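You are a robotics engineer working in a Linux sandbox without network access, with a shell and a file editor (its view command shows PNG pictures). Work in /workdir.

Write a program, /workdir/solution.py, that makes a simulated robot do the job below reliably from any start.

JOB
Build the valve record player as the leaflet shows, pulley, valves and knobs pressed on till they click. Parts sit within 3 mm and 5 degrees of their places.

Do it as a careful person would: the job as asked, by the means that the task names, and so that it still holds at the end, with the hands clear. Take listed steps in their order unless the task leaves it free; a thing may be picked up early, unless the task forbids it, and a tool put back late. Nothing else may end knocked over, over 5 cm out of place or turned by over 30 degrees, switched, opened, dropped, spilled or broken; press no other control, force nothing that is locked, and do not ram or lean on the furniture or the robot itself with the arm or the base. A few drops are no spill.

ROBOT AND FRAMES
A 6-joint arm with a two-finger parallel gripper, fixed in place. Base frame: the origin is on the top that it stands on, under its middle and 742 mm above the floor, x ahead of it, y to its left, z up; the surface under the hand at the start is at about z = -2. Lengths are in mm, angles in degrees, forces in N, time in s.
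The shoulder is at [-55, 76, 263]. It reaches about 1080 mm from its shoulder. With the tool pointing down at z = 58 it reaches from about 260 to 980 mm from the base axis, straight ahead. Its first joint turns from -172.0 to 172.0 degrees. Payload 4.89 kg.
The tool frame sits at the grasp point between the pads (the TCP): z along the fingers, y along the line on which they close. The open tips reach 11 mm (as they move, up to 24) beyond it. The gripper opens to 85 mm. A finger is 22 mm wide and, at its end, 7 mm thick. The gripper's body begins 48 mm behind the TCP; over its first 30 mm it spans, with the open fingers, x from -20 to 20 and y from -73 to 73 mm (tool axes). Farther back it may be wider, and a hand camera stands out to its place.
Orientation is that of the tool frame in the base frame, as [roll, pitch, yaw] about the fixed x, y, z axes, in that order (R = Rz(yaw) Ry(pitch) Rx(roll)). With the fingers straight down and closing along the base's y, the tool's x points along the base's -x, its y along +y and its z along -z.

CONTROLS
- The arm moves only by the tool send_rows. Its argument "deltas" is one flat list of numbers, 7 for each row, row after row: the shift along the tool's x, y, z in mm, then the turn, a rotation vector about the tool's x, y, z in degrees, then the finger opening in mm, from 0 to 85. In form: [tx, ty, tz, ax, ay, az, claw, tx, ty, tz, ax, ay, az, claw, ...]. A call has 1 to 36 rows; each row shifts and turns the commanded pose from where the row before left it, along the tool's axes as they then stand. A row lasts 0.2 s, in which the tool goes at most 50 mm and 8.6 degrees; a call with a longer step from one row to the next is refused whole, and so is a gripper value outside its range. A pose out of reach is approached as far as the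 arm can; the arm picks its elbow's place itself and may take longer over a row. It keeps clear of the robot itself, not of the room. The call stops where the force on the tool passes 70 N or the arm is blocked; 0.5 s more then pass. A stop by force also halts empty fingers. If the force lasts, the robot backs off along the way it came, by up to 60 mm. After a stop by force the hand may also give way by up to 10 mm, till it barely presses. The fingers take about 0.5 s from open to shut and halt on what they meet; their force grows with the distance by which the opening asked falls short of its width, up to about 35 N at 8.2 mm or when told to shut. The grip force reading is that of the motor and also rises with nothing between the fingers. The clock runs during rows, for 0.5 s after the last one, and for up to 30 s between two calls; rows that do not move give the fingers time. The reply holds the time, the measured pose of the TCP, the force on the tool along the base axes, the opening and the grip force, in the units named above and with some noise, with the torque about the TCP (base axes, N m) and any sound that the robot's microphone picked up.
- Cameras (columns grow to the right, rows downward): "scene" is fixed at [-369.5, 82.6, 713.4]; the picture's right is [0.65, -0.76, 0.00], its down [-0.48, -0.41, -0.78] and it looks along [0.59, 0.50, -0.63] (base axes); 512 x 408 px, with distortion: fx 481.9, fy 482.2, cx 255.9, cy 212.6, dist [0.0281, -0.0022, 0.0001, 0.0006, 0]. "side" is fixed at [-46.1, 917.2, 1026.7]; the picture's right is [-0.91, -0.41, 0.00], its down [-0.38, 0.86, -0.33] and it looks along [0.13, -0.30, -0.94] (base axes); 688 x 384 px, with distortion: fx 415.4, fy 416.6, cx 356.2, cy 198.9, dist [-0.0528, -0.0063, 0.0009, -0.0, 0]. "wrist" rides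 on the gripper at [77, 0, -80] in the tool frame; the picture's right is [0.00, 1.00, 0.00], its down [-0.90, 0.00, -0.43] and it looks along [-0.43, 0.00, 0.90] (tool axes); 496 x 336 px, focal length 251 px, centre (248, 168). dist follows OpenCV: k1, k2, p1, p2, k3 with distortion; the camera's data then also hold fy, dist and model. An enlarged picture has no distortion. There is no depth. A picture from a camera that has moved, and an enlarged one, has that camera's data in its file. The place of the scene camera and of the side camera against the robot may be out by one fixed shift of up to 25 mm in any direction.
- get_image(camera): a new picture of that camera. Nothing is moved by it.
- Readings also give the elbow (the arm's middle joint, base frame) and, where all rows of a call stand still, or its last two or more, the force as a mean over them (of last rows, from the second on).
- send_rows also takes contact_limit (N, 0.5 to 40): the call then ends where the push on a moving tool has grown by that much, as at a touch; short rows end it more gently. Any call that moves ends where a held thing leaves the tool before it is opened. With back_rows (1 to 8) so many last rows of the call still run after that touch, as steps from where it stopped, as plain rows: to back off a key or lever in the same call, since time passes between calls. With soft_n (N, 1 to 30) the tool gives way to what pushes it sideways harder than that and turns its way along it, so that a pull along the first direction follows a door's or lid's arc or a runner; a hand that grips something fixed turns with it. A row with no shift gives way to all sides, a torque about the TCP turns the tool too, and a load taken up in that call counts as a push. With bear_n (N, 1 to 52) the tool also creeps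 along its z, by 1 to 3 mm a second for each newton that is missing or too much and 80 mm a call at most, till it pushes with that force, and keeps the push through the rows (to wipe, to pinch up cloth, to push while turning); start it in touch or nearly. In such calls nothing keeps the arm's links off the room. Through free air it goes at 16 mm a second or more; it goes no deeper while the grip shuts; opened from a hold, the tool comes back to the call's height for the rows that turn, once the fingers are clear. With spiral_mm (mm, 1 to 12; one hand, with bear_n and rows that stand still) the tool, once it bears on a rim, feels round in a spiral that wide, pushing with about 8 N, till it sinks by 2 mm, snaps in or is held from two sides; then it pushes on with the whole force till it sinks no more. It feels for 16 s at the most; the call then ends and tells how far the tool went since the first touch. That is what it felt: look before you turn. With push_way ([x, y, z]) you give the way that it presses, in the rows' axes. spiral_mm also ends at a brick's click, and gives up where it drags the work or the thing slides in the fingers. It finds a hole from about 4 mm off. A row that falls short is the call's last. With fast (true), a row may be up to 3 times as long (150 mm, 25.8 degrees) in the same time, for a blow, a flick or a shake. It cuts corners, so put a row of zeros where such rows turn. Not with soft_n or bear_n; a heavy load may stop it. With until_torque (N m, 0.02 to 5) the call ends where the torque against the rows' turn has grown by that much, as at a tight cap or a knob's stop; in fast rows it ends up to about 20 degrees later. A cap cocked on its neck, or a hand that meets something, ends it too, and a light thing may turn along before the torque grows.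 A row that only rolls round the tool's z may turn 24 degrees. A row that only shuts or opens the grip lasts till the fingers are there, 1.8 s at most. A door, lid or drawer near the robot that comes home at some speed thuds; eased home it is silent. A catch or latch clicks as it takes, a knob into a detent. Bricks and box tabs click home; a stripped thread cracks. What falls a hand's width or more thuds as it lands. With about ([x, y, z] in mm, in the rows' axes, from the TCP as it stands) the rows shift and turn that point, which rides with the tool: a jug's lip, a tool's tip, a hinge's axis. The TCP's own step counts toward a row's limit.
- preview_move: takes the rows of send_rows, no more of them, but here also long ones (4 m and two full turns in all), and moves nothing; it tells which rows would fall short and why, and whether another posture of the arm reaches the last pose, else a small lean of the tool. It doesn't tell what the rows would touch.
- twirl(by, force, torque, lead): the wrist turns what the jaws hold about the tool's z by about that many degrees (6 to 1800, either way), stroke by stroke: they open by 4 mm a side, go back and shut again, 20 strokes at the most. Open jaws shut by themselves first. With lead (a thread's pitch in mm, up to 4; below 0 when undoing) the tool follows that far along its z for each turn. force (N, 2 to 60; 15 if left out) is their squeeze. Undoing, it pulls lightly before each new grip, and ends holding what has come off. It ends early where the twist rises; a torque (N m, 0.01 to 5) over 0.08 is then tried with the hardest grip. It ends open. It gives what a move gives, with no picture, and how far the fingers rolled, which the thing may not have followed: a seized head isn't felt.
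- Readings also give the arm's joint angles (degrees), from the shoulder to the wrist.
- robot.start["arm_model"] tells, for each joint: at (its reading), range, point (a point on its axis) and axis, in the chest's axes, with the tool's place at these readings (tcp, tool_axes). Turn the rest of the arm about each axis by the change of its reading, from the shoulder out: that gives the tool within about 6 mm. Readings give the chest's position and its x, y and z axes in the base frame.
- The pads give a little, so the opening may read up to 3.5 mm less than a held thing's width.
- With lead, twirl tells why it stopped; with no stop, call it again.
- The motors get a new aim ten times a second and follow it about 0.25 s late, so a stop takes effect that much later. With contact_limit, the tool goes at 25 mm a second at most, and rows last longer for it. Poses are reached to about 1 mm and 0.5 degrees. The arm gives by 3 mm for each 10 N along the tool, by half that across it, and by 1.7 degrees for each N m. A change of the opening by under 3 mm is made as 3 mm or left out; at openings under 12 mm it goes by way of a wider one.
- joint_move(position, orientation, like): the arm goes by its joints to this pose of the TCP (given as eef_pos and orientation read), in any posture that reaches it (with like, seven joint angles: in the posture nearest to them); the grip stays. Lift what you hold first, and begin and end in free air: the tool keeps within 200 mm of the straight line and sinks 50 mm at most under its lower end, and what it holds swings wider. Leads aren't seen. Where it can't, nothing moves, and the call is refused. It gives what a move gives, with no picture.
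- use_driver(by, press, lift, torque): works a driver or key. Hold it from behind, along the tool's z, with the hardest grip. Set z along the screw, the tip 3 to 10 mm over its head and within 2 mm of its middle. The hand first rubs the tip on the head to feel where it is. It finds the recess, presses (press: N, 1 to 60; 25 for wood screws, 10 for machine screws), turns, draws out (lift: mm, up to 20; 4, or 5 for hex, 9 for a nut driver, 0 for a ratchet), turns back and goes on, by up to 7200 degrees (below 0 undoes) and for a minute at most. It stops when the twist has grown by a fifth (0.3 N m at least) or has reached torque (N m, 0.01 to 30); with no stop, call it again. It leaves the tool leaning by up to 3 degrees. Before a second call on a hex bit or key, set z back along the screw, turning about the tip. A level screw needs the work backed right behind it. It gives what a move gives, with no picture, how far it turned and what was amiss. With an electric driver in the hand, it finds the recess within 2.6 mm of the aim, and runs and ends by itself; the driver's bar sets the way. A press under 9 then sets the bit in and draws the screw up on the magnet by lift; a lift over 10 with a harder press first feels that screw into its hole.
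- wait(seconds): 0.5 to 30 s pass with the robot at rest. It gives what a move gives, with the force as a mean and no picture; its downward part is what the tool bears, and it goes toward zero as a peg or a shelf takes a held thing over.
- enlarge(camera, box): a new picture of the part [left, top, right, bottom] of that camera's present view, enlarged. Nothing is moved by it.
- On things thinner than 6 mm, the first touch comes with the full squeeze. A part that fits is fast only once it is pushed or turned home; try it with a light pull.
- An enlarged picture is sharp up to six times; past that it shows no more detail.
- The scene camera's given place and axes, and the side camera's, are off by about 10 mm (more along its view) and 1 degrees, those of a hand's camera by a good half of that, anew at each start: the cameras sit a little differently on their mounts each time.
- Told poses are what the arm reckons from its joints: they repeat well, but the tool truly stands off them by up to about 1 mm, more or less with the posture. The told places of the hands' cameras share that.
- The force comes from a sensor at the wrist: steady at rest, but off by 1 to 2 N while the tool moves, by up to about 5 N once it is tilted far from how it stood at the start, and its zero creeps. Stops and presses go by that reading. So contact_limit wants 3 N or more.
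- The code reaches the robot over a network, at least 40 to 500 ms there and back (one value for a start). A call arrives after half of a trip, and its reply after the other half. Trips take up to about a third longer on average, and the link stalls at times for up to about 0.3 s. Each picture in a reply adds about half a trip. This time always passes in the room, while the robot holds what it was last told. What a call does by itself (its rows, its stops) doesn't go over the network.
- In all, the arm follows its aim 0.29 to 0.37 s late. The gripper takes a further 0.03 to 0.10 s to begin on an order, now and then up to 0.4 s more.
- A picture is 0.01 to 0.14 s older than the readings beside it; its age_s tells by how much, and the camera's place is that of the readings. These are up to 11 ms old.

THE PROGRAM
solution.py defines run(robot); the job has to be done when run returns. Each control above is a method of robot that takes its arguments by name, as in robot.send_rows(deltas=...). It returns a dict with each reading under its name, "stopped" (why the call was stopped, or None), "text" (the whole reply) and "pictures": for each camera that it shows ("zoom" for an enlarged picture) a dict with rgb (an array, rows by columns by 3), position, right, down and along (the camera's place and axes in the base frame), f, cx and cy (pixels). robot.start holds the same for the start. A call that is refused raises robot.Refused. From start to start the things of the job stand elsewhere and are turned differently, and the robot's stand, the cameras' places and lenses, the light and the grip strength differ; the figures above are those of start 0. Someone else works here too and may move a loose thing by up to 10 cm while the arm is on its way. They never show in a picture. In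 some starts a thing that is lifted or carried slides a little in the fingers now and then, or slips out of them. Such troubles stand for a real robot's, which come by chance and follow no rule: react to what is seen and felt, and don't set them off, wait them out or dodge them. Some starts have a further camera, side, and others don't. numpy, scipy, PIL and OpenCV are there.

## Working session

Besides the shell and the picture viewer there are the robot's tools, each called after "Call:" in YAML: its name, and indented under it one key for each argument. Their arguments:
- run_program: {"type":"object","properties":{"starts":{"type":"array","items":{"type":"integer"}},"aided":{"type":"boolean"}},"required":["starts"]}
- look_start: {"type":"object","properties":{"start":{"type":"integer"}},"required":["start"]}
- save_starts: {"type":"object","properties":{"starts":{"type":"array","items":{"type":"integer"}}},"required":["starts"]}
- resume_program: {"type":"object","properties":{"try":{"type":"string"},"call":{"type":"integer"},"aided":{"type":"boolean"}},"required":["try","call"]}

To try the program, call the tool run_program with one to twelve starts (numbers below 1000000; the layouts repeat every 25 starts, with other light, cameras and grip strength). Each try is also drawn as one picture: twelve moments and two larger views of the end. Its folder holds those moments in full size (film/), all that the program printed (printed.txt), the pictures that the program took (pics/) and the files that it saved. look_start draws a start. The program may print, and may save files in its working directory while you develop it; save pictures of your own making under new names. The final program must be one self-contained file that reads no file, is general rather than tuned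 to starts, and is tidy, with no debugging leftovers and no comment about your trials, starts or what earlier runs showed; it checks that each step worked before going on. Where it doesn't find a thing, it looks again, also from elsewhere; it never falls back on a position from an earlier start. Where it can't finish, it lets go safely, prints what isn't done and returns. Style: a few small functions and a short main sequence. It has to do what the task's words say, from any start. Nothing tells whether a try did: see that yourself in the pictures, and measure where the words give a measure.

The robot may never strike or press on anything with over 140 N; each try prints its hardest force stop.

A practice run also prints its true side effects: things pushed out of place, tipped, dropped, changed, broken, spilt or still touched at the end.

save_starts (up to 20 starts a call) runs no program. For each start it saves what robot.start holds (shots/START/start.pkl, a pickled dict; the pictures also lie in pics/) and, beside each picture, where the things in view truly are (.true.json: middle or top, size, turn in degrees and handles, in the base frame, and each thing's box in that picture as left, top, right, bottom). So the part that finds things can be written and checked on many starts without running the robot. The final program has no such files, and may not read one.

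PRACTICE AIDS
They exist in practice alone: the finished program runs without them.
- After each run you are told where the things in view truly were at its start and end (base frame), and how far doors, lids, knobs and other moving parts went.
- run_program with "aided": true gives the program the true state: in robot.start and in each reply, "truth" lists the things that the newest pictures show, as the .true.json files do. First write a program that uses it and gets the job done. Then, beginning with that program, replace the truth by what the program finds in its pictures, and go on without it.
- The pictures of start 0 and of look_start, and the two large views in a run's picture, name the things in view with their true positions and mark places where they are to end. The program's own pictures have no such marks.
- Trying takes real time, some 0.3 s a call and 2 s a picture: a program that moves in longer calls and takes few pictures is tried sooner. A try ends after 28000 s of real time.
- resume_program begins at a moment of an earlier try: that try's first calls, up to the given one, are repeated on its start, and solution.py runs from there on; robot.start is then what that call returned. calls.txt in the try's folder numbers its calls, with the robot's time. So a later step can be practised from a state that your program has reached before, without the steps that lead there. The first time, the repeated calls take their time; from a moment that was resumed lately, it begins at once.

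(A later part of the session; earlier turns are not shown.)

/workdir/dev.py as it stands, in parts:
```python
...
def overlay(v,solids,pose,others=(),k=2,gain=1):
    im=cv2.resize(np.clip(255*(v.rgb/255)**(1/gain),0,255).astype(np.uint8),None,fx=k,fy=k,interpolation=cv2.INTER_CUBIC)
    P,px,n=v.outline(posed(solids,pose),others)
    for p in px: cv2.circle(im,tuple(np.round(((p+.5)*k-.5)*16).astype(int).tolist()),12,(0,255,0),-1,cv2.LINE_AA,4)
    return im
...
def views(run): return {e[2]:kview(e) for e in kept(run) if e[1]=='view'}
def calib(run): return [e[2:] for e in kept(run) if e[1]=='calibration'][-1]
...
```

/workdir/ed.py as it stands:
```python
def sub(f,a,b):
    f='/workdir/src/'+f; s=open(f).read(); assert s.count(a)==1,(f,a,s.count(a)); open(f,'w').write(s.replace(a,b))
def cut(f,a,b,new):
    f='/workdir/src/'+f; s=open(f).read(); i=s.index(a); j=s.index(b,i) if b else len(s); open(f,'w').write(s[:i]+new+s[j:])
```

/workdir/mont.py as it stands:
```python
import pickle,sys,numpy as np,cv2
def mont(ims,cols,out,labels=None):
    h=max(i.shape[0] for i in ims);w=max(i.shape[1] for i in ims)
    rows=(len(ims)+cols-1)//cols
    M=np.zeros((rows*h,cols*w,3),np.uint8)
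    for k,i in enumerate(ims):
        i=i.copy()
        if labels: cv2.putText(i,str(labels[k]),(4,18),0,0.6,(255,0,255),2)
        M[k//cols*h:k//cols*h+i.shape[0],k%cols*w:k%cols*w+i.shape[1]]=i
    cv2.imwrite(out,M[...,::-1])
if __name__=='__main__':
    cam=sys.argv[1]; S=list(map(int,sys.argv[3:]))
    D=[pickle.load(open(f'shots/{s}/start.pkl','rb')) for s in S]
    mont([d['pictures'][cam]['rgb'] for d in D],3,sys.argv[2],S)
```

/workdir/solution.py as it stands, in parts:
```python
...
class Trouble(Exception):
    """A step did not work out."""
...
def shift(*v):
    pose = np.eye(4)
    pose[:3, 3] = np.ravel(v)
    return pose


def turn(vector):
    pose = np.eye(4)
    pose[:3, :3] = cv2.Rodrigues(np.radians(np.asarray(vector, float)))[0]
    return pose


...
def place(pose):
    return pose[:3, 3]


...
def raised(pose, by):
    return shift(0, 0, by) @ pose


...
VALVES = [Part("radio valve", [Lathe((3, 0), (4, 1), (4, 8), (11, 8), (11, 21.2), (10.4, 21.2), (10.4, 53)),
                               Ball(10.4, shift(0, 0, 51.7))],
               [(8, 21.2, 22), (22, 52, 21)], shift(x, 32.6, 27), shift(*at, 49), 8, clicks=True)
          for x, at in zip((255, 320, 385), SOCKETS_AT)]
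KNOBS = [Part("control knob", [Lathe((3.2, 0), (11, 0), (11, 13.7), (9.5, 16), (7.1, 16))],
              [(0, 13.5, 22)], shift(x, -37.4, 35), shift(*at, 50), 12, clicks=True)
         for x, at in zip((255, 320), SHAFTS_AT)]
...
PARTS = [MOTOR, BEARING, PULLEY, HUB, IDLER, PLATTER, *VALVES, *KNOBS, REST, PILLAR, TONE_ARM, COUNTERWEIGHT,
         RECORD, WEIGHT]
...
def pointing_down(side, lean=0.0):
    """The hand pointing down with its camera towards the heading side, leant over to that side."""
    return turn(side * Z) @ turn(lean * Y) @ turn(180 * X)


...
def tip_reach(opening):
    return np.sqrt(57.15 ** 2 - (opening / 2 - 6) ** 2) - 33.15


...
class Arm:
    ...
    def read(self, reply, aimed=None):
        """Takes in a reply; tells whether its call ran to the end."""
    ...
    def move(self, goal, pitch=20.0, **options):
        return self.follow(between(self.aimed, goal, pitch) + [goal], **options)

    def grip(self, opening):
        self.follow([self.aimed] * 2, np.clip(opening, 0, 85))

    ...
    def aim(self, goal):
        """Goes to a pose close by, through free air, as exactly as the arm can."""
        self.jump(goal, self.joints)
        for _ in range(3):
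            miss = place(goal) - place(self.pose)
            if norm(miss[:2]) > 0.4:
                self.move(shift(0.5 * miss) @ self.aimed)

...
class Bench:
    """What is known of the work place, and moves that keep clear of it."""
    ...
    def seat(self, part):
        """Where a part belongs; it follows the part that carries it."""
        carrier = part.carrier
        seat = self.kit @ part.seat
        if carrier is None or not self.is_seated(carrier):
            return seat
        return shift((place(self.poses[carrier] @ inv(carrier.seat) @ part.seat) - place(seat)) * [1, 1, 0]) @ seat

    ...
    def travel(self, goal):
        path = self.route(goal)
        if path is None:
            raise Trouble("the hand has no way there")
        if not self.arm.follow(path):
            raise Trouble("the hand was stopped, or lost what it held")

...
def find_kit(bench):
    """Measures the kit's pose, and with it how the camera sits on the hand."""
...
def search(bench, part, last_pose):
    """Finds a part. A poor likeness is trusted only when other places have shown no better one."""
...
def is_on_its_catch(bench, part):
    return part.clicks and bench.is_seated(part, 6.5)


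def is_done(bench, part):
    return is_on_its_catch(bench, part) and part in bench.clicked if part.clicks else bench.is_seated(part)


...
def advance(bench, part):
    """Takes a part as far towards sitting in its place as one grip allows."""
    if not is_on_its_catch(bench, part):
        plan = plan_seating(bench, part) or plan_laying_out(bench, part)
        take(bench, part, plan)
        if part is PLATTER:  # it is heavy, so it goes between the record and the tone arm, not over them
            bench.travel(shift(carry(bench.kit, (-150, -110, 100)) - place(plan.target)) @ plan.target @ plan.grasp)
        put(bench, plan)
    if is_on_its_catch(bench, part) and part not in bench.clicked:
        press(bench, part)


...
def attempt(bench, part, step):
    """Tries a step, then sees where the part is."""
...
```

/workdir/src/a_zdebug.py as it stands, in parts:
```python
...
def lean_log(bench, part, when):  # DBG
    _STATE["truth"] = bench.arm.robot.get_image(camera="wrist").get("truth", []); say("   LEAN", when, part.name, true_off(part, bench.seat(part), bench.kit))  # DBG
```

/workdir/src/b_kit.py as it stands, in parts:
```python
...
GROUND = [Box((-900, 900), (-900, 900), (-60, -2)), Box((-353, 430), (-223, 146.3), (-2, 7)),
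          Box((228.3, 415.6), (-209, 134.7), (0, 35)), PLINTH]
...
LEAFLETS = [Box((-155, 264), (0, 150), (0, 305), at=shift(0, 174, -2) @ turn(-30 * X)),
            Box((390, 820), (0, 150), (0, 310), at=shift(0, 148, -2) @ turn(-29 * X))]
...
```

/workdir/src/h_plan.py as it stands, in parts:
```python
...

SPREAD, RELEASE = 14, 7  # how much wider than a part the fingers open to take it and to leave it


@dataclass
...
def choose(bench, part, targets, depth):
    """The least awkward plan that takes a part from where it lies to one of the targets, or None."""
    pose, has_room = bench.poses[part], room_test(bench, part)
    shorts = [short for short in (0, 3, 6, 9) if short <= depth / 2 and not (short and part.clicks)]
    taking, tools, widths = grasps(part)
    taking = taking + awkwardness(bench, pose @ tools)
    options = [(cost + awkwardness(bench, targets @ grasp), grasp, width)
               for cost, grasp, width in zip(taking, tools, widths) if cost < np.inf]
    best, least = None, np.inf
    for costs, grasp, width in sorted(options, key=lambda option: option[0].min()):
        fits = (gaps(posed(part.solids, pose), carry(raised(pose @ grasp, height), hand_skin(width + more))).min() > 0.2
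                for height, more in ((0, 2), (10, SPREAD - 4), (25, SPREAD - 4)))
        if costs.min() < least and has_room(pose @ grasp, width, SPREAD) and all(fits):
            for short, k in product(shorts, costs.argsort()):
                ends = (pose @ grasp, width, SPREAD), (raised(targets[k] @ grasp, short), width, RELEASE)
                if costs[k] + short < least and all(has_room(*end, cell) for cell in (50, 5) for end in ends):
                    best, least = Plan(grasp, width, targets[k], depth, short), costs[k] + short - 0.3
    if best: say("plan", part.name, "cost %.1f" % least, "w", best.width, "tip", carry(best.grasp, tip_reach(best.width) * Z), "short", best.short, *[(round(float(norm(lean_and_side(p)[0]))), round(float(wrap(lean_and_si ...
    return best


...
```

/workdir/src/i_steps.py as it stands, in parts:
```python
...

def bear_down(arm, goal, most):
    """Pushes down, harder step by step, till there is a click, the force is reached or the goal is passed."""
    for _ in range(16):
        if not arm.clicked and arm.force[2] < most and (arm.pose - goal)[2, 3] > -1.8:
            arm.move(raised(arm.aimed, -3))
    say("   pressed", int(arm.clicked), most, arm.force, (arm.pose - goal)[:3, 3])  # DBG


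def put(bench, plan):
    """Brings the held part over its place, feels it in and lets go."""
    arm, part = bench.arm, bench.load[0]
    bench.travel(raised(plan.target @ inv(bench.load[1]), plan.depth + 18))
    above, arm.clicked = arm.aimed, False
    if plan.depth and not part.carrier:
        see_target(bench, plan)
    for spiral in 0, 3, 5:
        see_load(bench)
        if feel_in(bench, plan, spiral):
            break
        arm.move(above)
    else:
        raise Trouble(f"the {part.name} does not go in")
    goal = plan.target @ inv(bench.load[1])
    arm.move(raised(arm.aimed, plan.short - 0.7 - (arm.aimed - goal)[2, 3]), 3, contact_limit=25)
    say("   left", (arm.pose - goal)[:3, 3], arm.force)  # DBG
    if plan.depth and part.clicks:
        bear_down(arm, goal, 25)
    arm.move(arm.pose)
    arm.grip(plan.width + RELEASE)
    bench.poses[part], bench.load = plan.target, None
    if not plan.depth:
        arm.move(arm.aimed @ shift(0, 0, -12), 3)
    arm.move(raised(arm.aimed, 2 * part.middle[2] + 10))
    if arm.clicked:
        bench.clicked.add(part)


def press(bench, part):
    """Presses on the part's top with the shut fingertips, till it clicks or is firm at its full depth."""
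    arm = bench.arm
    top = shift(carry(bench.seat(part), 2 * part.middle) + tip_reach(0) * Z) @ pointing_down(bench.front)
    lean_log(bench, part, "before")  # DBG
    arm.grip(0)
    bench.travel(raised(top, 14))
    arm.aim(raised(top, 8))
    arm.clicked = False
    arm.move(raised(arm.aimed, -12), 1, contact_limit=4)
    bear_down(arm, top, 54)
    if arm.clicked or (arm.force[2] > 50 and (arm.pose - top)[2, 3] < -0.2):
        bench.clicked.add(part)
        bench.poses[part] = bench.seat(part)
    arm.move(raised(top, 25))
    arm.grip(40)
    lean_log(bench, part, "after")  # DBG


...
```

```bash
cd /workdir && ls runs/027_start29/pics | tail -3; head -c 600 runs/027_start29/pics/$(ls runs/027_start29/pics | grep json | tail -1); echo; for x in "027_start29 55" "032_start30 64" "036_start17 66"; do set -- $x; echo == $1; grep -B13 -A3 "view $2 radio" runs/$1/log.txt | grep -v -E "held|aim|in hand" | sed 's/  */ /g' | cut -c1-105; done
```

```text
990_zoom.png
996_zoom.json
996_zoom.png
{"position": [270.2, 344.1, 207.9], "right": [-0.0664, 0.9978, -0.0019], "down": [0.8995, 0.0607, 0.4327], "along": [0.4319, 0.027, -0.9015], "f": 730.4, "cx": 251.6, "cy": 167.3, "age_s": 0.026}
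== 027_start29
 514.3 . [290.5 492.9 92.6] [ 1.2 -0.3 0.8] 22.3 30.4 
 515.4 . [290.3 491.8 92.4] [1.5 0. 0.8] 22.3 30.5 
 516.5 . [289.3 492.2 92.4] [ 1.4 -0.1 0.5] 22.3 30.7 
 524.4 entered 4.6 [ 1.75 -0.45 7.92] spiral 3
 525.7 . [292.3 492.7 86. ] [-0.6 -2.3 11. ] 22.3 30.8 
 525.7 left [2.11 0.18 3.4 ] [-0.6 -2.3 11. ]
 526.8 . [292. 492.8 82.8] [ 1.8 -3.9 10.4] 22.3 30.4 heard: snap
 526.8 pressed 1 25 [ 1.8 -3.9 10.4] [1.81 0.28 0.2 ]
 528.0 . [291.9 492.8 82.8] [ 4.2 -1.4 0.7] 22.3 30.9 
 529.1 . [290.9 492.8 82.4] [ 1.7 -0.18 0.86] 28.8 0.1 
 530.9 . [291.2 492.7 155.3] [ 1.9 -0.2 0.2] 28.8 0.1 
 530.9 view 55 radio valve 0.43 real 1402
 530.9 off [174.15 52.03 49. ] [ 0.77 -4.85 0. ] true (-1.0 8.0 0.6) tilt 6
 530.9 STEP radio valve
 530.9 plan radio valve cost 5.5 w 22.0 tip [0. 0. 9.5] short 0 (0, 0) (0, 0) depth 8 tilt 0
== 032_start30
 638.8 . [348.2 535.9 92.8] [ 0. -0.7 0.3] 22.4 30.9 
 639.9 . [347.5 534.6 93.8] [-0.3 0.1 0.1] 22.4 31.9 
 641.0 . [348.3 534.9 93.5] [-0.4 -0.2 0. ] 22.4 31.4 
 649.3 entered 4.1 [0.05 0.67 7.49] spiral 3
 650.6 . [347.3 534.6 86.7] [-2.5 -1.4 12.3] 22.4 31.4 
 650.6 left [-0.68 -0.55 3.6 ] [-2.5 -1.4 12.3]
 651.6 . [347.4 534.6 83. ] [-1.3 -0.9 9.3] 22.4 31.3 heard: snap
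 651.6 pressed 1 25 [-1.3 -0.9 9.3] [-0.58 -0.55 -0.1 ]
 652.7 . [347.4 534.6 83. ] [-0.4 0.1 2.8] 22.4 31.4 
 654.2 . [347.6 534.5 82.2] [0.04 0. 0.94] 28.8 0.1 
 655.9 . [347.4 534.4 155. ] [ 0.6 0.5 -0.1] 28.8 0.0 
 655.9 view 64 radio valve 0.41 real 1617
 655.9 off [174.23 92.93 49. ] [ 0.9 -5.3 -0. ] true (-0.2 4.2 -0.2) tilt 3
 655.9 SEARCH radio valve
 658.4 . [384. 539. 222.2] [0.37 0.18 0.46] 28.8 0.1 
== 036_start17
 727.2 . [335. 544.2 93.8] [0.1 0.3 0. ] 22.4 28.5 
 728.4 . [334. 543.3 93.6] [-0.1 -0.2 0.1] 22.4 28.3 
 729.5 . [334. 543.3 93.6] [-0.2 -0.1 -0.6] 22.4 29.2 
 738.9 entered 4.1 [0.03 0.24 7.58] spiral 3
 740.2 . [333.8 543.2 87.5] [-1.2 -1.3 11.7] 22.4 29.5 
 740.2 left [-0.88 -0.54 3.7 ] [-1.2 -1.3 11.7]
 741.4 . [333.9 543.1 83.9] [-1.3 -1.7 9.2] 22.4 29.1 heard: snap
 741.4 pressed 1 25 [-1.3 -1.7 9.2] [-0.78 -0.64 0.1 ]
 742.5 . [333.9 543.1 83.9] [0. 0.2 0.4] 22.4 29.3 
 743.9 . [333.9 543.1 83.8] [ 0.2 -0.2 0. ] 29.1 0.1 
 745.6 . [333.5 543.3 156.2] [-0.1 0.1 0.1] 29.1 0.1 
 745.6 view 66 radio valve 0.58 real 2095
 745.6 off [173.67 97.43 49. ] [ 0.12 -1.07 -0. ] true (0.3 0.7 -1.4) tilt 3
 745.6 STEP radio valve
 745.6 plan radio valve cost 5.5 w 22.0 tip [0. 0. 9.5] short 0 (0, 0) (0, 0) depth 8 tilt 0
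```

```bash
cd /workdir && cat > t.py <<'E'
from ed import *
sub('h_plan.py','''    shorts = [short for short in (0, 3, 6, 9) if short <= depth / 2 and not (short and part.clicks)]
''','''    shorts = [min(CATCH, depth)] if part.clicks else [short for short in (0, 3, 6, 9) if short <= depth / 2]
''')
sub('h_plan.py','''to take it and to leave it
''','''to take it and to leave it
CATCH = 4                # how far above its place a part stands before it is pressed home
''')
sub('i_steps.py','''    if plan.depth and part.clicks:
        bear_down(arm, goal, 25)
''','')
s=open('/workdir/src/i_steps.py').read()
bd=s[s.index('def bear_down'):s.index('def put(')]
sub('i_steps.py',bd,'')
sub('i_steps.py','def press(bench, part):',bd+'''def press_valve(bench, part):
    """A valve stays as it stands when it clicks, so it is left to right itself and then taken anew by its base."""
    arm = bench.arm
    goal = shift(place(bench.poses[part]) + (10.5 + tip_reach(22)) * Z) @ pointing_down(bench.front)
    lean_log(bench, part, "before")  # DBG
    arm.grip(22 + SPREAD)
    bench.travel(raised(goal, 65))
    arm.aim(raised(goal, CATCH))
    arm.clicked = False
    arm.grip(0)
    arm.move(arm.pose)
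    bear_down(arm, goal, 30)
    arm.move(arm.pose)
    arm.grip(22 + RELEASE)
    arm.move(raised(arm.aimed, 70))
    if arm.clicked:
        bench.clicked.add(part)
    lean_log(bench, part, "after")  # DBG


def press(bench, part):''')
sub('i_steps.py','''    if is_on_its_catch(bench, part) and part not in bench.clicked:
        press(bench, part)
''','''    for push in (press_valve, press) if part in VALVES else (press,):
        if is_on_its_catch(bench, part) and part not in bench.clicked:
            push(bench, part)
''')
E
python3 t.py; cat > exp/valve.py <<'E'


_see_target = see_target
def see_target(bench, plan):
    _see_target(bench, plan)
    a = _rng.uniform(0, 2 * np.pi); plan.target = shift(1.6 * np.cos(a), 1.6 * np.sin(a), 0) @ plan.target
def run(robot):
    global _rng
    bench = Bench(robot); arm = bench.arm
    find_kit(bench); bench.poses = {part: bench.kit @ part.home for part in PARTS}
    _rng = np.random.default_rng(int(abs(bench.kit[0, 3]) * 1e3))
    for part in VALVES + KNOBS[:1]:
        for tries in range(5):
            if not is_done(bench, part): attempt(bench, part, advance)
    arm.move(raised(arm.aimed, 100))
E
cat src/*.py exp/valve.py > solution.py; python3 -c "import solution"
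cat > t.py <<'E'
import glob,re,collections
c=collections.Counter()
for f in sorted(glob.glob('runs/0[23][2-7]_*/log.txt')):
    if f[5:8] not in ('026','027','032','034','035','036'): continue
    L=[re.sub(' +',' ',l) for l in open(f)]; name=None
    for i,l in enumerate(L):
        if ' plan ' in l and 'cost' in l: name=l.split('plan')[1].split('cost')[0]
        if name and re.search('valve|knob|pulley',name):
            if 'entered' in l: c[name,'spiral'+l.split()[-1],'SNAP' if 'snap' in L[i-1] else '']+=1
            if ' left [' in l and 'snap' in L[i-1]: c[name,'snap in descent']+=1
            if 'LEAN before' in l: c[name,'catch z',round(float(l.split(')')[0].split()[-1]))]+=1
for k in sorted(c,key=str): print(k,c[k])
E
python3 t.py
```

```text
(' control knob ', 'catch z', -1) 9
(' control knob ', 'catch z', 0) 11
(' control knob ', 'catch z', 1) 12
(' control knob ', 'catch z', 2) 15
(' control knob ', 'snap in descent') 1
(' control knob ', 'spiral0', '') 117
(' control knob ', 'spiral3', '') 7
(' control knob ', 'spiral3', 'SNAP') 1
(' motor pulley ', 'catch z', 0) 27
(' motor pulley ', 'catch z', 1) 16
(' motor pulley ', 'snap in descent') 1
(' motor pulley ', 'spiral0', '') 58
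(' motor pulley ', 'spiral3', '') 14
(' radio valve ', 'catch z', -1) 18
(' radio valve ', 'catch z', 0) 20
(' radio valve ', 'snap in descent') 2
(' radio valve ', 'spiral0', '') 173
(' radio valve ', 'spiral3', '') 107Traceback (most recent call last):
  File "/workdir/t.py", line 36, in <module>
    sub('i_steps.py','''    if is_on_its_catch(bench, part) and part not in bench.clicked:
    ~~~^^^^^^^^^^^^^^^^^^^^^^^^^^^^^^^^^^^^^^^^^^^^^^^^^^^^^^^^^^^^^^^^^^^^^^^^^^^^^^^^^^^
            press(bench, part)
            ^^^^^^^^^^^^^^^^^^
    ...<2 lines>...
                push(bench, part)
                ^^^^^^^^^^^^^^^^^
    ''')
    ^^^^
  File "/workdir/ed.py", line 2, in sub
    f='/workdir/src/'+f; s=open(f).read(); assert s.count(a)==1,(f,a,s.count(a)); open(f,'w').write(s.replace(a,b))
                                                  ^^^^^^^^^^^^^
AssertionError: ('/workdir/src/i_steps.py', '    if is_on_its_catch(bench, part) and part not in bench.clicked:\n        press(bench, part)\n', 0)
```

```bash
cd /workdir && grep -n -A14 "^def advance(" src/i_steps.py; grep -n "^def " src/i_steps.py | tr '\n' ' ' | cut -c1-600
```

```text
5:def close_up(bench, part, pose): 9:def take(bench, part, plan): 31:def see_load(bench): 52:def see_target(bench, plan): 62:def feel_in(bench, plan, spiral): 74:def put(bench, plan): 101:def bear_down(arm, goal, most): 109:def press_valve(bench, part): 129:def press(bench, part): 148:def let_go(bench): 
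```

```bash
cd /workdir && cat > t.py <<'E'
from ed import *
sub('z_main.py','''    if is_on_its_catch(bench, part) and part not in bench.clicked:
        press(bench, part)
''','''    for push in (press_valve, press) if part in VALVES else (press,):
        if is_on_its_catch(bench, part) and part not in bench.clicked:
            push(bench, part)
''')
E
python3 t.py; python3 - <<'E'
s=open('/workdir/exp/valve.py').read()
s=s.replace('''    arm.move(raised(arm.aimed, 100))
''','''    part = VALVES[1]
    goal = shift(place(bench.poses[part]) + (10.5 + tip_reach(22)) * Z) @ pointing_down(bench.front)
    for angle in 6, 0:
        arm.grip(36); bench.travel(raised(goal, 65)); arm.aim(raised(goal, 3)); arm.grip(0)
        pivot = shift(place(bench.seat(part)) + 4 * Z)
        arm.move(pivot @ turn(angle * bench.kit[:3, 1]) @ inv(pivot) @ arm.aimed); arm.grip(32); arm.move(arm.aimed @ shift(0, 0, -70))
        lean_log(bench, part, "bent%d" % angle)
    arm.move(raised(arm.aimed, 100))
''')
open('/workdir/exp/valve.py','w').write(s)
E
cat src/*.py exp/valve.py > solution.py; python3 -c "import solution"
```

```text
(no output)
```

Call:
run_program:
  starts: [29,30,7,45]
  aided: true

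```text
start 29: the program ran to its end; ended at 502 s after 532 calls; force stops 0; side effects: none; picture: runs/038_start29/film.png
truly, at the start (base frame, mm): main bearing middle [24.0, 473.0, 22.0], turned 36.0 degrees; spindle hub middle [142.0, 271.0, 45.0], turned -86.0 degrees; drive motor middle [67.0, 331.0, 60.0], turned -86.0 degrees; vinyl single middle [263.0, 910.0, 48.0], turned -86.0 degrees; idler wheel middle [133.0, 400.0, 41.0], turned -86.0 degrees; arm pillar middle [342.0, 415.0, 49.0], turned -86.0 degrees; platter middle [75.0, 898.0, 34.0], turned -86.0 degrees; record weight middle [211.0, 275.0, 45.0], turned -86.0 degrees; tone arm middle [58.0, 611.0, 29.0], turned 4.0 degrees; arm rest middle [347.0, 350.0, 50.0], turned -86.0 degrees; counterweight middle [351.0, 285.0, 42.0], turned -86.0 degrees; motor pulley middle [72.0, 266.0, 41.0], turned -86.0 degrees; radio valve middle [272.0, 410.0, 58.0], turned -86.0 degrees; radio valve middle [277.0, 345.0, 58.0], turned -86.0 degrees; radio valve middle [281.0, 280.0, 58.0], turned -86.0 degrees; control knob middle [203.0, 405.0, 43.0], turned -86.0 degrees
truly, at the end (base frame, mm): main bearing middle [24.0, 473.0, 22.0], turned 36.0 degrees; spindle hub middle [142.0, 271.0, 45.0], turned -86.0 degrees; drive motor middle [67.0, 331.0, 60.0], turned -86.0 degrees; vinyl single middle [263.0, 911.0, 48.0], turned -86.0 degrees; idler wheel middle [133.0, 401.0, 41.0], turned -86.0 degrees; arm pillar middle [342.0, 415.0, 49.0], turned -86.0 degrees; platter middle [75.0, 898.0, 34.0], turned -86.0 degrees; record weight middle [212.0, 276.0, 45.0], turned -86.0 degrees; tone arm middle [58.0, 611.0, 29.0], turned 4.0 degrees; arm rest middle [347.0, 350.0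, 50.0], turned -86.0 degrees; counterweight middle [351.0, 285.0, 42.0], turned -86.0 degrees; motor pulley middle [72.0, 266.0, 41.0], turned -86.0 degrees; radio valve middle [333.0, 495.0, 80.0], turned -86.0 degrees; radio valve middle [291.0, 493.0, 81.0], turned -86.0 degrees; radio valve middle [247.0, 490.0, 81.0], turned -122.0 degrees; control knob middle [205.0, 487.0, 58.0], turned -87.0 degrees

start 30: the program ran to its end; ended at 372 s after 485 calls; force stops 0; side effects: none; picture: runs/038_start30/film.png
truly, at the start (base frame, mm): main bearing middle [19.0, 356.0, 13.0], turned -135.0 degrees; spindle hub middle [7.0, 496.0, 34.0], turned -95.0 degrees; drive motor middle [85.0, 368.0, 60.0], turned -85.0 degrees; vinyl single middle [272.0, 950.0, 48.0], turned -85.0 degrees; idler wheel middle [149.0, 438.0, 41.0], turned -85.0 degrees; arm pillar middle [359.0, 455.0, 49.0], turned -85.0 degrees; platter middle [85.0, 935.0, 34.0], turned -85.0 degrees; record weight middle [230.0, 314.0, 45.0], turned -85.0 degrees; tone arm middle [72.0, 648.0, 29.0], turned 5.0 degrees; arm rest middle [364.0, 391.0, 50.0], turned -85.0 degrees; counterweight middle [369.0, 326.0, 42.0], turned -85.0 degrees; motor pulley middle [90.0, 303.0, 41.0], turned -85.0 degrees; radio valve middle [289.0, 450.0, 58.0], turned -85.0 degrees; radio valve middle [294.0, 385.0, 58.0], turned -85.0 degrees; radio valve middle [300.0, 320.0, 58.0], turned -85.0 degrees; control knob middle [219.0, 444.0, 43.0], turned -85.0 degrees
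truly, at the end (base frame, mm): main bearing middle [19.0, 356.0, 13.0], turned -135.0 degrees; spindle hub middle [7.0, 496.0, 34.0], turned -95.0 degrees; drive motor middle [85.0, 368.0, 60.0], turned -85.0 degrees; vinyl single middle [272.0, 950.0, 48.0], turned -85.0 degrees; idler wheel middle [150.0, 438.0, 41.0], turned -85.0 degrees; arm pillar middle [359.0, 455.0, 49.0], turned -85.0 degrees; platter middle [85.0, 935.0, 34.0], turned -85.0 degrees; record weight middle [230.0, 314.0, 45.0], turned -85.0 degrees; tone arm middle [72.0, 648.0, 29.0], turned 5.0 degrees; arm rest middle [364.0, 391.0, 50.0], turned -85.0 degrees; counterweight middle [369.0, 326.0, 42.0], turned -85.0 degrees; motor pulley middle [90.0, 303.0, 41.0], turned -85.0 degrees; radio valve middle [348.0, 536.0, 80.0], turned -85.0 degrees; radio valve middle [306.0, 534.0, 81.0], turned -85.0 degrees; radio valve middle [264.0, 529.0, 80.0], turned -84.0 degrees; control knob middle [220.0, 526.0, 58.0], turned -85.0 degrees

start 7: the program ran to its end; ended at 370 s after 458 calls; force stops 0; side effects: none; picture: runs/038_start7/film.png
truly, at the start (base frame, mm): main bearing middle [312.0, 421.0, 13.0], turned -30.0 degrees; spindle hub middle [277.0, 190.0, 45.0], turned -134.0 degrees; drive motor middle [272.0, 286.0, 60.0], turned -134.0 degrees; vinyl single middle [832.0, 532.0, 48.0], turned -134.0 degrees; idler wheel middle [367.0, 284.0, 41.0], turned -134.0 degrees; arm pillar middle [519.0, 139.0, 49.0], turned -134.0 degrees; platter middle [696.0, 662.0, 34.0], turned -134.0 degrees; record weight middle [328.0, 142.0, 45.0], turned -134.0 degrees; tone arm middle [473.0, 481.0, 29.0], turned -44.0 degrees; arm rest middle [474.0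, 92.0, 50.0], turned -134.0 degrees; counterweight middle [429.0, 45.0, 42.0], turned -134.0 degrees; motor pulley middle [227.0, 239.0, 41.0], turned -134.0 degrees; radio valve middle [469.0, 187.0, 58.0], turned -134.0 degrees; radio valve middle [424.0, 140.0, 58.0], turned -134.0 degrees; radio valve middle [379.0, 93.0, 58.0], turned -134.0 degrees; control knob middle [418.0, 236.0, 43.0], turned -134.0 degrees
truly, at the end (base frame, mm): main bearing middle [312.0, 421.0, 13.0], turned -30.0 degrees; spindle hub middle [278.0, 190.0, 45.0], turned -134.0 degrees; drive motor middle [272.0, 286.0, 60.0], turned -134.0 degrees; vinyl single middle [832.0, 532.0, 48.0], turned -134.0 degrees; idler wheel middle [368.0, 284.0, 41.0], turned -134.0 degrees; arm pillar middle [519.0, 139.0, 49.0], turned -134.0 degrees; platter middle [696.0, 662.0, 34.0], turned -134.0 degrees; record weight middle [328.0, 142.0, 45.0], turned -134.0 degrees; tone arm middle [473.0, 481.0, 29.0], turned -44.0 degrees; arm rest middle [474.0, 92.0, 50.0], turned -134.0 degrees; counterweight middle [429.0, 45.0, 42.0], turned -134.0 degrees; motor pulley middle [227.0, 239.0, 41.0], turned -134.0 degrees; radio valve middle [572.0, 200.0, 80.0], turned -134.0 degrees; radio valve middle [542.0, 229.0, 81.0], turned -133.0 degrees; radio valve middle [512.0, 259.0, 80.0], turned -134.0 degrees; control knob middle [480.0, 288.0, 58.0], turned -133.0 degrees

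start 45: the program ran to its end; ended at 792 s after 535 calls; force stops 0; side effects: none; picture: runs/038_start45/film.png
truly, at the start (base frame, mm): main bearing middle [326.0, 431.0, 13.0], turned 115.0 degrees; spindle hub middle [232.0, 311.0, 34.0], turned 26.0 degrees; drive motor middle [280.0, 253.0, 60.0], turned -133.0 degrees; vinyl single middle [837.0, 506.0, 48.0], turned -133.0 degrees; idler wheel middle [375.0, 253.0, 41.0], turned -133.0 degrees; arm pillar middle [583.0, 110.0, 41.0], turned -137.0 degrees; platter middle [699.0, 634.0, 34.0], turned -133.0 degrees; record weight middle [338.0, 110.0, 45.0], turned -133.0 degrees; tone arm middle [478.0, 451.0, 29.0], turned -43.0 degrees; arm rest middle [484.0, 62.0, 50.0], turned -133.0 degrees; counterweight middle [440.0, 14.0, 42.0], turned -133.0 degrees; motor pulley middle [235.0, 206.0, 41.0], turned -133.0 degrees; radio valve middle [478.0, 157.0, 58.0], turned -133.0 degrees; radio valve middle [433.0, 110.0, 58.0], turned -133.0 degrees; radio valve middle [389.0, 62.0, 58.0], turned -133.0 degrees; control knob middle [426.0, 205.0, 43.0], turned -133.0 degrees
truly, at the end (base frame, mm): main bearing middle [326.0, 431.0, 13.0], turned 115.0 degrees; spindle hub middle [232.0, 311.0, 34.0], turned 26.0 degrees; drive motor middle [280.0, 253.0, 60.0], turned -133.0 degrees; vinyl single middle [837.0, 506.0, 48.0], turned -133.0 degrees; idler wheel middle [375.0, 253.0, 41.0], turned -133.0 degrees; arm pillar middle [583.0, 111.0, 41.0], turned -137.0 degrees; platter middle [699.0, 634.0, 34.0], turned -133.0 degrees; record weight middle [338.0, 110.0, 45.0], turned -133.0 degrees; tone arm middle [478.0, 451.0, 29.0], turned -43.0 degrees; arm rest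 middle [484.0, 62.0, 50.0], turned -133.0 degrees; counterweight middle [440.0, 14.0, 42.0], turned -133.0 degrees; motor pulley middle [235.0, 206.0, 41.0], turned -133.0 degrees; radio valve middle [586.0, 87.0, 9.0], turned -47.0 degrees; radio valve middle [552.0, 198.0, 80.0], turned -133.0 degrees; radio valve middle [521.0, 226.0, 80.0], turned -133.0 degrees; control knob middle [488.0, 255.0, 58.0], turned -133.0 degrees
Setback with the radio valve: something keeps the fingers from the radio valve.
Setback with the radio valve: something keeps the fingers from the radio valve.
Setback with the radio valve: the radio valve has been moved.
Setback with the radio valve: something keeps the fingers from the radio valve.
```

```bash
cd /workdir && cat > vl.sh <<'E'
for d in runs/$1_*; do echo; echo == $d; grep -E "STEP|entered|LEAN|snap|pressed|TROUBLE|SEARCH" $d/log.txt | sed 's/  */ /g' | awk '/STEP/{printf "\n%s:",$NF} /entered/{if($NF>0)printf " sp%s",$NF} /snap/{printf " SNAP"} /LEAN/{printf " %s z%s t%s",$3,$(NF-2),$NF} /pressed/{printf " p%s/%s",$3,$4} /TROUBLE|SEARCH/{printf " %s",$2}'; done
E
sh vl.sh 038
```

```text
== runs/038_start29

valve: sp3 before z4.6) t3 SNAP p1/30 after z-0.4) t1
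valve: sp3 before z4.6) t3 SNAP p1/30 after z-0.4) t2
valve: sp3 before z7.6) t1 p0/30 after z-21.4) t94 before z-21.4) t94 p0/54 after z-21.4) t94 SEARCH
valve: sp3 before z4.6) t6 SNAP p1/30 after z0.6) t5
knob: sp3 before z1.7) t0 SNAP p1/54 after z-0.3) t0 bent6 z0.6) t6 bent0 z0.6) t1
== runs/038_start30

valve: sp3 before z5.0) t5 SNAP p1/30 after z-0.0) t1
valve: sp3 before z5.0) t5 SNAP p1/30 after z-0.0) t1
valve: sp3 before z4.0) t7 SNAP p1/30 after z-0.0) t0
knob: SNAP sp3 bent6 z1.0) t5 bent0 z1.0) t2
== runs/038_start45

valve: sp3 before z-71.7) t91 p0/30 after z-71.7) t91 before z-71.7) t91 p0/54 after z-71.7) t91 SEARCH
valve: TROUBLE SEARCH
valve: TROUBLE SEARCH
valve: TROUBLE SEARCH
valve: TROUBLE SEARCH
valve: sp3 before z4.3) t5 SNAP p1/30 after z-0.7) t1
valve: sp3 before z4.3) t1 SNAP p1/30 after z-0.7) t2
knob: sp3 before z1.3) t0 SNAP p1/54 after z-0.7) t0 bent6 z0.3) t5 bent0 z-0.7) t2
== runs/038_start7

valve: sp3 before z4.2) t4 SNAP p1/30 after z-0.8) t2
valve: before z7.2) t0 p0/30 after z0.2) t0 before z0.2) t0 SNAP p1/54 after z-0.8) t0
valve: sp3 before z4.2) t4 SNAP p1/30 after z-0.8) t2
knob: sp3 before z1.2) t0 SNAP p1/54 after z-0.8) t0 bent6 z0.2) t6 bent0 z0.2) t1
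```

```bash
cd /workdir && cat > t.py <<'E'
from ed import *
sub('h_plan.py','''    shorts = [min(CATCH, depth)] if part.clicks else [short for short in (0, 3, 6, 9) if short <= depth / 2]
''','''    shorts = [short for short in (0, 3, 6, 9) if short <= depth / 2 and not (short and part.clicks)]
''')
sub('h_plan.py','''CATCH = 4                # how far above its place a part stands before it is pressed home
''','')
s=open('/workdir/src/i_steps.py').read()
bd=s[s.index('def bear_down'):s.index('def press_valve(')]
cut('i_steps.py','def bear_down','def press(bench','')
sub('i_steps.py','def put(bench',bd+'def put(bench')
sub('i_steps.py','''    arm.move(arm.pose)
    arm.grip(plan.width + RELEASE)''','''    if plan.depth and part.clicks:
        bear_down(arm, goal, 25)
    arm.move(arm.pose)
    arm.grip(plan.width + RELEASE)''')
sub('i_steps.py','def let_go(','''def straighten(bench, valve):
    """A valve can lean in its socket. Two grips at right angles set it upright, and each pushes it home."""
    arm, (low, _, width) = bench.arm, valve.holds[1]
    glass = shift(place(bench.poses[valve]) + (low + 8 + tip_reach(width)) * Z)
    goals = [glass @ pointing_down(bench.front + side) for side in (-45, 45)]
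    lean_log(bench, valve, "before")  # DBG
    arm.grip(width + SPREAD)
    bench.travel(raised(goals[0], 45))
    for goal in goals:
        arm.aim(goal)
        arm.grip(width - 9)
        if abs(arm.opening - width) > 3:
            raise Trouble("the fingers missed the valve")
        arm.clicked = False
        bear_down(arm, goal, 18)
        arm.move(arm.pose)
        arm.grip(width + SPREAD)
    arm.move(raised(arm.aimed, 50))
    lean_log(bench, valve, "after")  # DBG


def let_go(''')
sub('z_main.py','''    for push in (press_valve, press) if part in VALVES else (press,):
        if is_on_its_catch(bench, part) and part not in bench.clicked:
            push(bench, part)
''','''    if is_on_its_catch(bench, part) and part not in bench.clicked:
        press(bench, part)
    if part in VALVES and part in bench.clicked:
        straighten(bench, part)
''')
s=open('/workdir/exp/valve.py').read()
s=s.replace('1.6 *','0.7 *').replace('VALVES + KNOBS[:1]','VALVES').replace('for angle in 6, 0:','for angle in 7,:').replace('''"bent%d" % angle)
''','''"bent%d" % angle); straighten(bench, part)
''')
open('/workdir/exp/valve.py','w').write(s)
E
python3 t.py; cat src/*.py exp/valve.py > solution.py; python3 -c "import solution"; grep -E "entered|left \[|examined|plan|stopped|TROUBLE" runs/038_start45/log.txt | sed 's/  */ /g' | cut -c1-125 | head -16
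```

```text
 59.1 plan radio valve cost 9.5 w 22.0 tip [0. 0. 9.5] short 4 (0, 0) (0, 0) depth 8 tilt 0
 117.0 entered -0.1 [-3.6 -0.5 13.1] spiral 0
 128.9 . [580.8 168.1 89.1] [-1.14 0.81 7.48] 22.5 35.5 stopped in row 8: it sank and bears again, or is held from two sides;
 128.9 entered 2.19 [-1.14 0.81 7.48] spiral 3
 130.2 left [-2.04 -2.68 5.71] [-0.6 0. 5.3]
 172.2 examined [176.08 100.02 65.7 ] 169.37 -11.87 0.43 true (56.2 59.7 -57.3) tilt 91
 220.8 examined [231.86 160.22 8.89] 91.29 -0.87 0.65 true (0.5 -0.5 -0.5) tilt 91
 260.6 examined [231.73 159.88 8.95] 91.44 -0.75 0.69 true (0.6 -0.2 -0.6) tilt 91
 260.6 plan radio valve cost 27.1 w 62.0 tip [-4.64 -1.86 31. ] short 0 (15, -3) (1, 0) depth 0 tilt 91
 302.6 TROUBLE something keeps the fingers from the radio valve
 314.1 examined [231.95 159.67 8.93] 91.4 -0.66 0.69 true (0.4 0.0 -0.6) tilt 91
 314.1 plan radio valve cost 31.8 w 62.0 tip [-4.64 -1.86 31. ] short 0 (15, 176) (1, 0) depth 0 tilt 91
 356.2 . [587.4 88. 30.2] [-0.8 -0.3 1.7] 76.0 0.1 stopped in row 6: the force on the tool changed by as much as was asked; t
 356.2 TROUBLE something keeps the fingers from the radio valve
 371.6 examined [231.74 159.77 8.92] 91.35 -0.67 0.68 true (0.6 -0.1 -0.6) tilt 91
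 371.6 plan radio valve cost 35.1 w 62.0 tip [-4.64 -1.86 31. ] short 0 (15, -4) (1, 0) depth 0 tilt 91
```

Call:
run_program:
  starts: [29,30,7]
  aided: true

```text
start 29: the program ran to its end; ended at 277 s after 210 calls; force stops 0; side effects: none; picture: runs/039_start29/film.png
truly, at the start (base frame, mm): main bearing middle [24.0, 473.0, 22.0], turned 36.0 degrees; spindle hub middle [142.0, 271.0, 45.0], turned -86.0 degrees; drive motor middle [67.0, 331.0, 60.0], turned -86.0 degrees; vinyl single middle [263.0, 910.0, 48.0], turned -86.0 degrees; idler wheel middle [133.0, 400.0, 41.0], turned -86.0 degrees; arm pillar middle [342.0, 415.0, 49.0], turned -86.0 degrees; platter middle [75.0, 898.0, 34.0], turned -86.0 degrees; record weight middle [211.0, 275.0, 45.0], turned -86.0 degrees; tone arm middle [58.0, 611.0, 29.0], turned 4.0 degrees; arm rest middle [347.0, 350.0, 50.0], turned -86.0 degrees; counterweight middle [351.0, 285.0, 42.0], turned -86.0 degrees; motor pulley middle [72.0, 266.0, 41.0], turned -86.0 degrees; radio valve middle [272.0, 410.0, 58.0], turned -86.0 degrees; radio valve middle [277.0, 345.0, 58.0], turned -86.0 degrees; radio valve middle [281.0, 280.0, 58.0], turned -86.0 degrees; control knob middle [203.0, 405.0, 43.0], turned -86.0 degrees
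truly, at the end (base frame, mm): main bearing middle [24.0, 473.0, 22.0], turned 36.0 degrees; spindle hub middle [142.0, 271.0, 45.0], turned -86.0 degrees; drive motor middle [68.0, 331.0, 60.0], turned -86.0 degrees; vinyl single middle [263.0, 910.0, 48.0], turned -86.0 degrees; idler wheel middle [133.0, 400.0, 41.0], turned -86.0 degrees; arm pillar middle [342.0, 415.0, 49.0], turned -86.0 degrees; platter middle [75.0, 898.0, 34.0], turned -86.0 degrees; record weight middle [212.0, 276.0, 45.0], turned -86.0 degrees; tone arm middle [59.0, 611.0, 29.0], turned 4.0 degrees; arm rest middle [347.0, 350.0, 50.0], turned -86.0 degrees; counterweight middle [351.0, 285.0, 42.0], turned -86.0 degrees; motor pulley middle [72.0, 266.0, 41.0], turned -86.0 degrees; radio valve middle [333.0, 496.0, 80.0], turned -86.0 degrees; radio valve middle [291.0, 493.0, 80.0], turned -86.0 degrees; radio valve middle [249.0, 490.0, 80.0], turned -86.0 degrees; control knob middle [203.0, 405.0, 43.0], turned -86.0 degrees

start 30: the program ran to its end; ended at 294 s after 216 calls; force stops 0; side effects: none; picture: runs/039_start30/film.png
truly, at the start (base frame, mm): main bearing middle [19.0, 356.0, 13.0], turned -135.0 degrees; spindle hub middle [7.0, 496.0, 34.0], turned -95.0 degrees; drive motor middle [85.0, 368.0, 60.0], turned -85.0 degrees; vinyl single middle [272.0, 950.0, 48.0], turned -85.0 degrees; idler wheel middle [149.0, 438.0, 41.0], turned -85.0 degrees; arm pillar middle [359.0, 455.0, 49.0], turned -85.0 degrees; platter middle [85.0, 935.0, 34.0], turned -85.0 degrees; record weight middle [230.0, 314.0, 45.0], turned -85.0 degrees; tone arm middle [72.0, 648.0, 29.0], turned 5.0 degrees; arm rest middle [364.0, 391.0, 50.0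], turned -85.0 degrees; counterweight middle [369.0, 326.0, 42.0], turned -85.0 degrees; motor pulley middle [90.0, 303.0, 41.0], turned -85.0 degrees; radio valve middle [289.0, 450.0, 58.0], turned -85.0 degrees; radio valve middle [294.0, 385.0, 58.0], turned -85.0 degrees; radio valve middle [300.0, 320.0, 58.0], turned -85.0 degrees; control knob middle [219.0, 444.0, 43.0], turned -85.0 degrees
truly, at the end (base frame, mm): main bearing middle [19.0, 356.0, 13.0], turned -135.0 degrees; spindle hub middle [7.0, 496.0, 34.0], turned -95.0 degrees; drive motor middle [85.0, 368.0, 60.0], turned -85.0 degrees; vinyl single middle [272.0, 950.0, 48.0], turned -85.0 degrees; idler wheel middle [150.0, 438.0, 41.0], turned -85.0 degrees; arm pillar middle [359.0, 456.0, 49.0], turned -85.0 degrees; platter middle [85.0, 935.0, 34.0], turned -85.0 degrees; record weight middle [230.0, 314.0, 45.0], turned -85.0 degrees; tone arm middle [72.0, 648.0, 29.0], turned 5.0 degrees; arm rest middle [364.0, 391.0, 50.0], turned -85.0 degrees; counterweight middle [370.0, 326.0, 42.0], turned -85.0 degrees; motor pulley middle [91.0, 303.0, 41.0], turned -85.0 degrees; radio valve middle [349.0, 535.0, 80.0], turned -85.0 degrees; radio valve middle [307.0, 532.0, 80.0], turned -86.0 degrees; radio valve middle [265.0, 528.0, 80.0], turned -85.0 degrees; control knob middle [219.0, 444.0, 43.0], turned -85.0 degrees

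start 7: the program ran to its end; ended at 294 s after 216 calls; force stops 0; side effects: none; picture: runs/039_start7/film.png
truly, at the start (base frame, mm): main bearing middle [312.0, 421.0, 13.0], turned -30.0 degrees; spindle hub middle [277.0, 190.0, 45.0], turned -134.0 degrees; drive motor middle [272.0, 286.0, 60.0], turned -134.0 degrees; vinyl single middle [832.0, 532.0, 48.0], turned -134.0 degrees; idler wheel middle [367.0, 284.0, 41.0], turned -134.0 degrees; arm pillar middle [519.0, 139.0, 49.0], turned -134.0 degrees; platter middle [696.0, 662.0, 34.0], turned -134.0 degrees; record weight middle [328.0, 142.0, 45.0], turned -134.0 degrees; tone arm middle [473.0, 481.0, 29.0], turned -44.0 degrees; arm rest middle [474.0, 92.0, 50.0], turned -134.0 degrees; counterweight middle [429.0, 45.0, 42.0], turned -134.0 degrees; motor pulley middle [227.0, 239.0, 41.0], turned -134.0 degrees; radio valve middle [469.0, 187.0, 58.0], turned -134.0 degrees; radio valve middle [424.0, 140.0, 58.0], turned -134.0 degrees; radio valve middle [379.0, 93.0, 58.0], turned -134.0 degrees; control knob middle [418.0, 236.0, 43.0], turned -134.0 degrees
truly, at the end (base frame, mm): main bearing middle [312.0, 421.0, 13.0], turned -30.0 degrees; spindle hub middle [278.0, 190.0, 45.0], turned -134.0 degrees; drive motor middle [272.0, 286.0, 60.0], turned -134.0 degrees; vinyl single middle [832.0, 532.0, 48.0], turned -134.0 degrees; idler wheel middle [368.0, 284.0, 41.0], turned -134.0 degrees; arm pillar middle [519.0, 139.0, 49.0], turned -134.0 degrees; platter middle [696.0, 662.0, 34.0], turned -134.0 degrees; record weight middle [328.0, 142.0, 45.0], turned -134.0 degrees; tone arm middle [473.0, 481.0, 29.0], turned -44.0 degrees; arm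 rest middle [474.0, 92.0, 50.0], turned -134.0 degrees; counterweight middle [429.0, 45.0, 42.0], turned -134.0 degrees; motor pulley middle [227.0, 239.0, 41.0], turned -134.0 degrees; radio valve middle [573.0, 199.0, 80.0], turned -134.0 degrees; radio valve middle [543.0, 229.0, 80.0], turned -133.0 degrees; radio valve middle [512.0, 257.0, 80.0], turned -134.0 degrees; control knob middle [418.0, 236.0, 43.0], turned -134.0 degrees
```

```bash
cd /workdir && sh vl.sh 039; grep -h "heard" runs/039_*/log.txt | sed 's/.*heard//' | sort | uniq -c; grep -h "pressed . 18" runs/039_start7/log.txt | sed 's/  */ /g'
```

```text
== runs/039_start29

valve: sp3 SNAP p1/25 before z-0.3) t1 p0/18 p0/18 after z-0.3) t0
valve: SNAP p1/25 before z-0.3) t0 p0/18 p0/18 after z-0.3) t0
valve: SNAP p1/25 before z-0.3) t0 p0/18 p0/18 after z-0.3) t0 bent7 z0.7) t6 before z0.7) t6 p0/18 p0/18 after z-0.3) t0
== runs/039_start30

valve: sp3 SNAP p1/25 before z-0.0) t1 p0/18 p0/18 after z-0.0) t0
valve: sp3 SNAP p1/25 before z-0.0) t1 p0/18 p0/18 after z-0.0) t1
valve: SNAP p1/25 before z-0.0) t0 p0/18 p0/18 after z-0.0) t0 bent7 z1.0) t6 before z1.0) t6 p0/18 p0/18 after z-0.0) t0
== runs/039_start7

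valve: sp3 SNAP p1/25 before z-0.8) t2 p0/18 p0/18 after z-0.8) t1
valve: sp3 SNAP p1/25 before z-0.8) t0 p0/18 p0/18 after z-0.8) t1
valve: sp3 SNAP p1/25 before z-0.8) t1 p0/18 p0/18 after z-0.8) t0 bent7 z0.2) t6 before z0.2) t6 p0/18 p0/18 after z-0.8) t1      9 : snap
 107.5 pressed 0 18 [-6.1 0.3 22.8] [ 0.26 0.56 -0.02]
 117.5 pressed 0 18 [-6. -0.5 20.3] [-0.24 0.46 -0.32]
 172.7 pressed 0 18 [-6.4 -1.2 23.4] [-0.04 -0.15 -0.22]
 182.8 pressed 0 18 [-6.4 -1.9 22.8] [ 0.36 -0.35 -0.32]
 239.5 pressed 0 18 [-3.2 -1.3 22.9] [ 0.88 0.4 -0.32]
 251.7 pressed 0 18 [-8. -5.3 24.3] [ 0.58 -0.3 0.58]
 277.4 pressed 0 18 [-4.4 0.4 20.4] [ 0.58 0.22 -0.72]
 287.5 pressed 0 18 [-4.5 -5.7 20.6] [ 0.38 -0.88 -0.62]
```

```bash
cd /workdir && cat > t.py <<'E'
from dev import *
run='038_start45'; kit,mount=calib(run); V=views(run)
ex=[n for n in V if 'examine' in V[n].label]; ov=[n for n in V if 'overview' in V[n].label]
ims=[overlay(V[n],LEAFLETS+GROUND[1:],kit,k=1) for n in (ex[4],ex[5],ov[0])]
cv2.imwrite('v/a.png',np.hstack(ims)[...,::-1]); print(ex[4],ex[5],ov[0])
E
python3 t.py
```

```text
19 20 16
```

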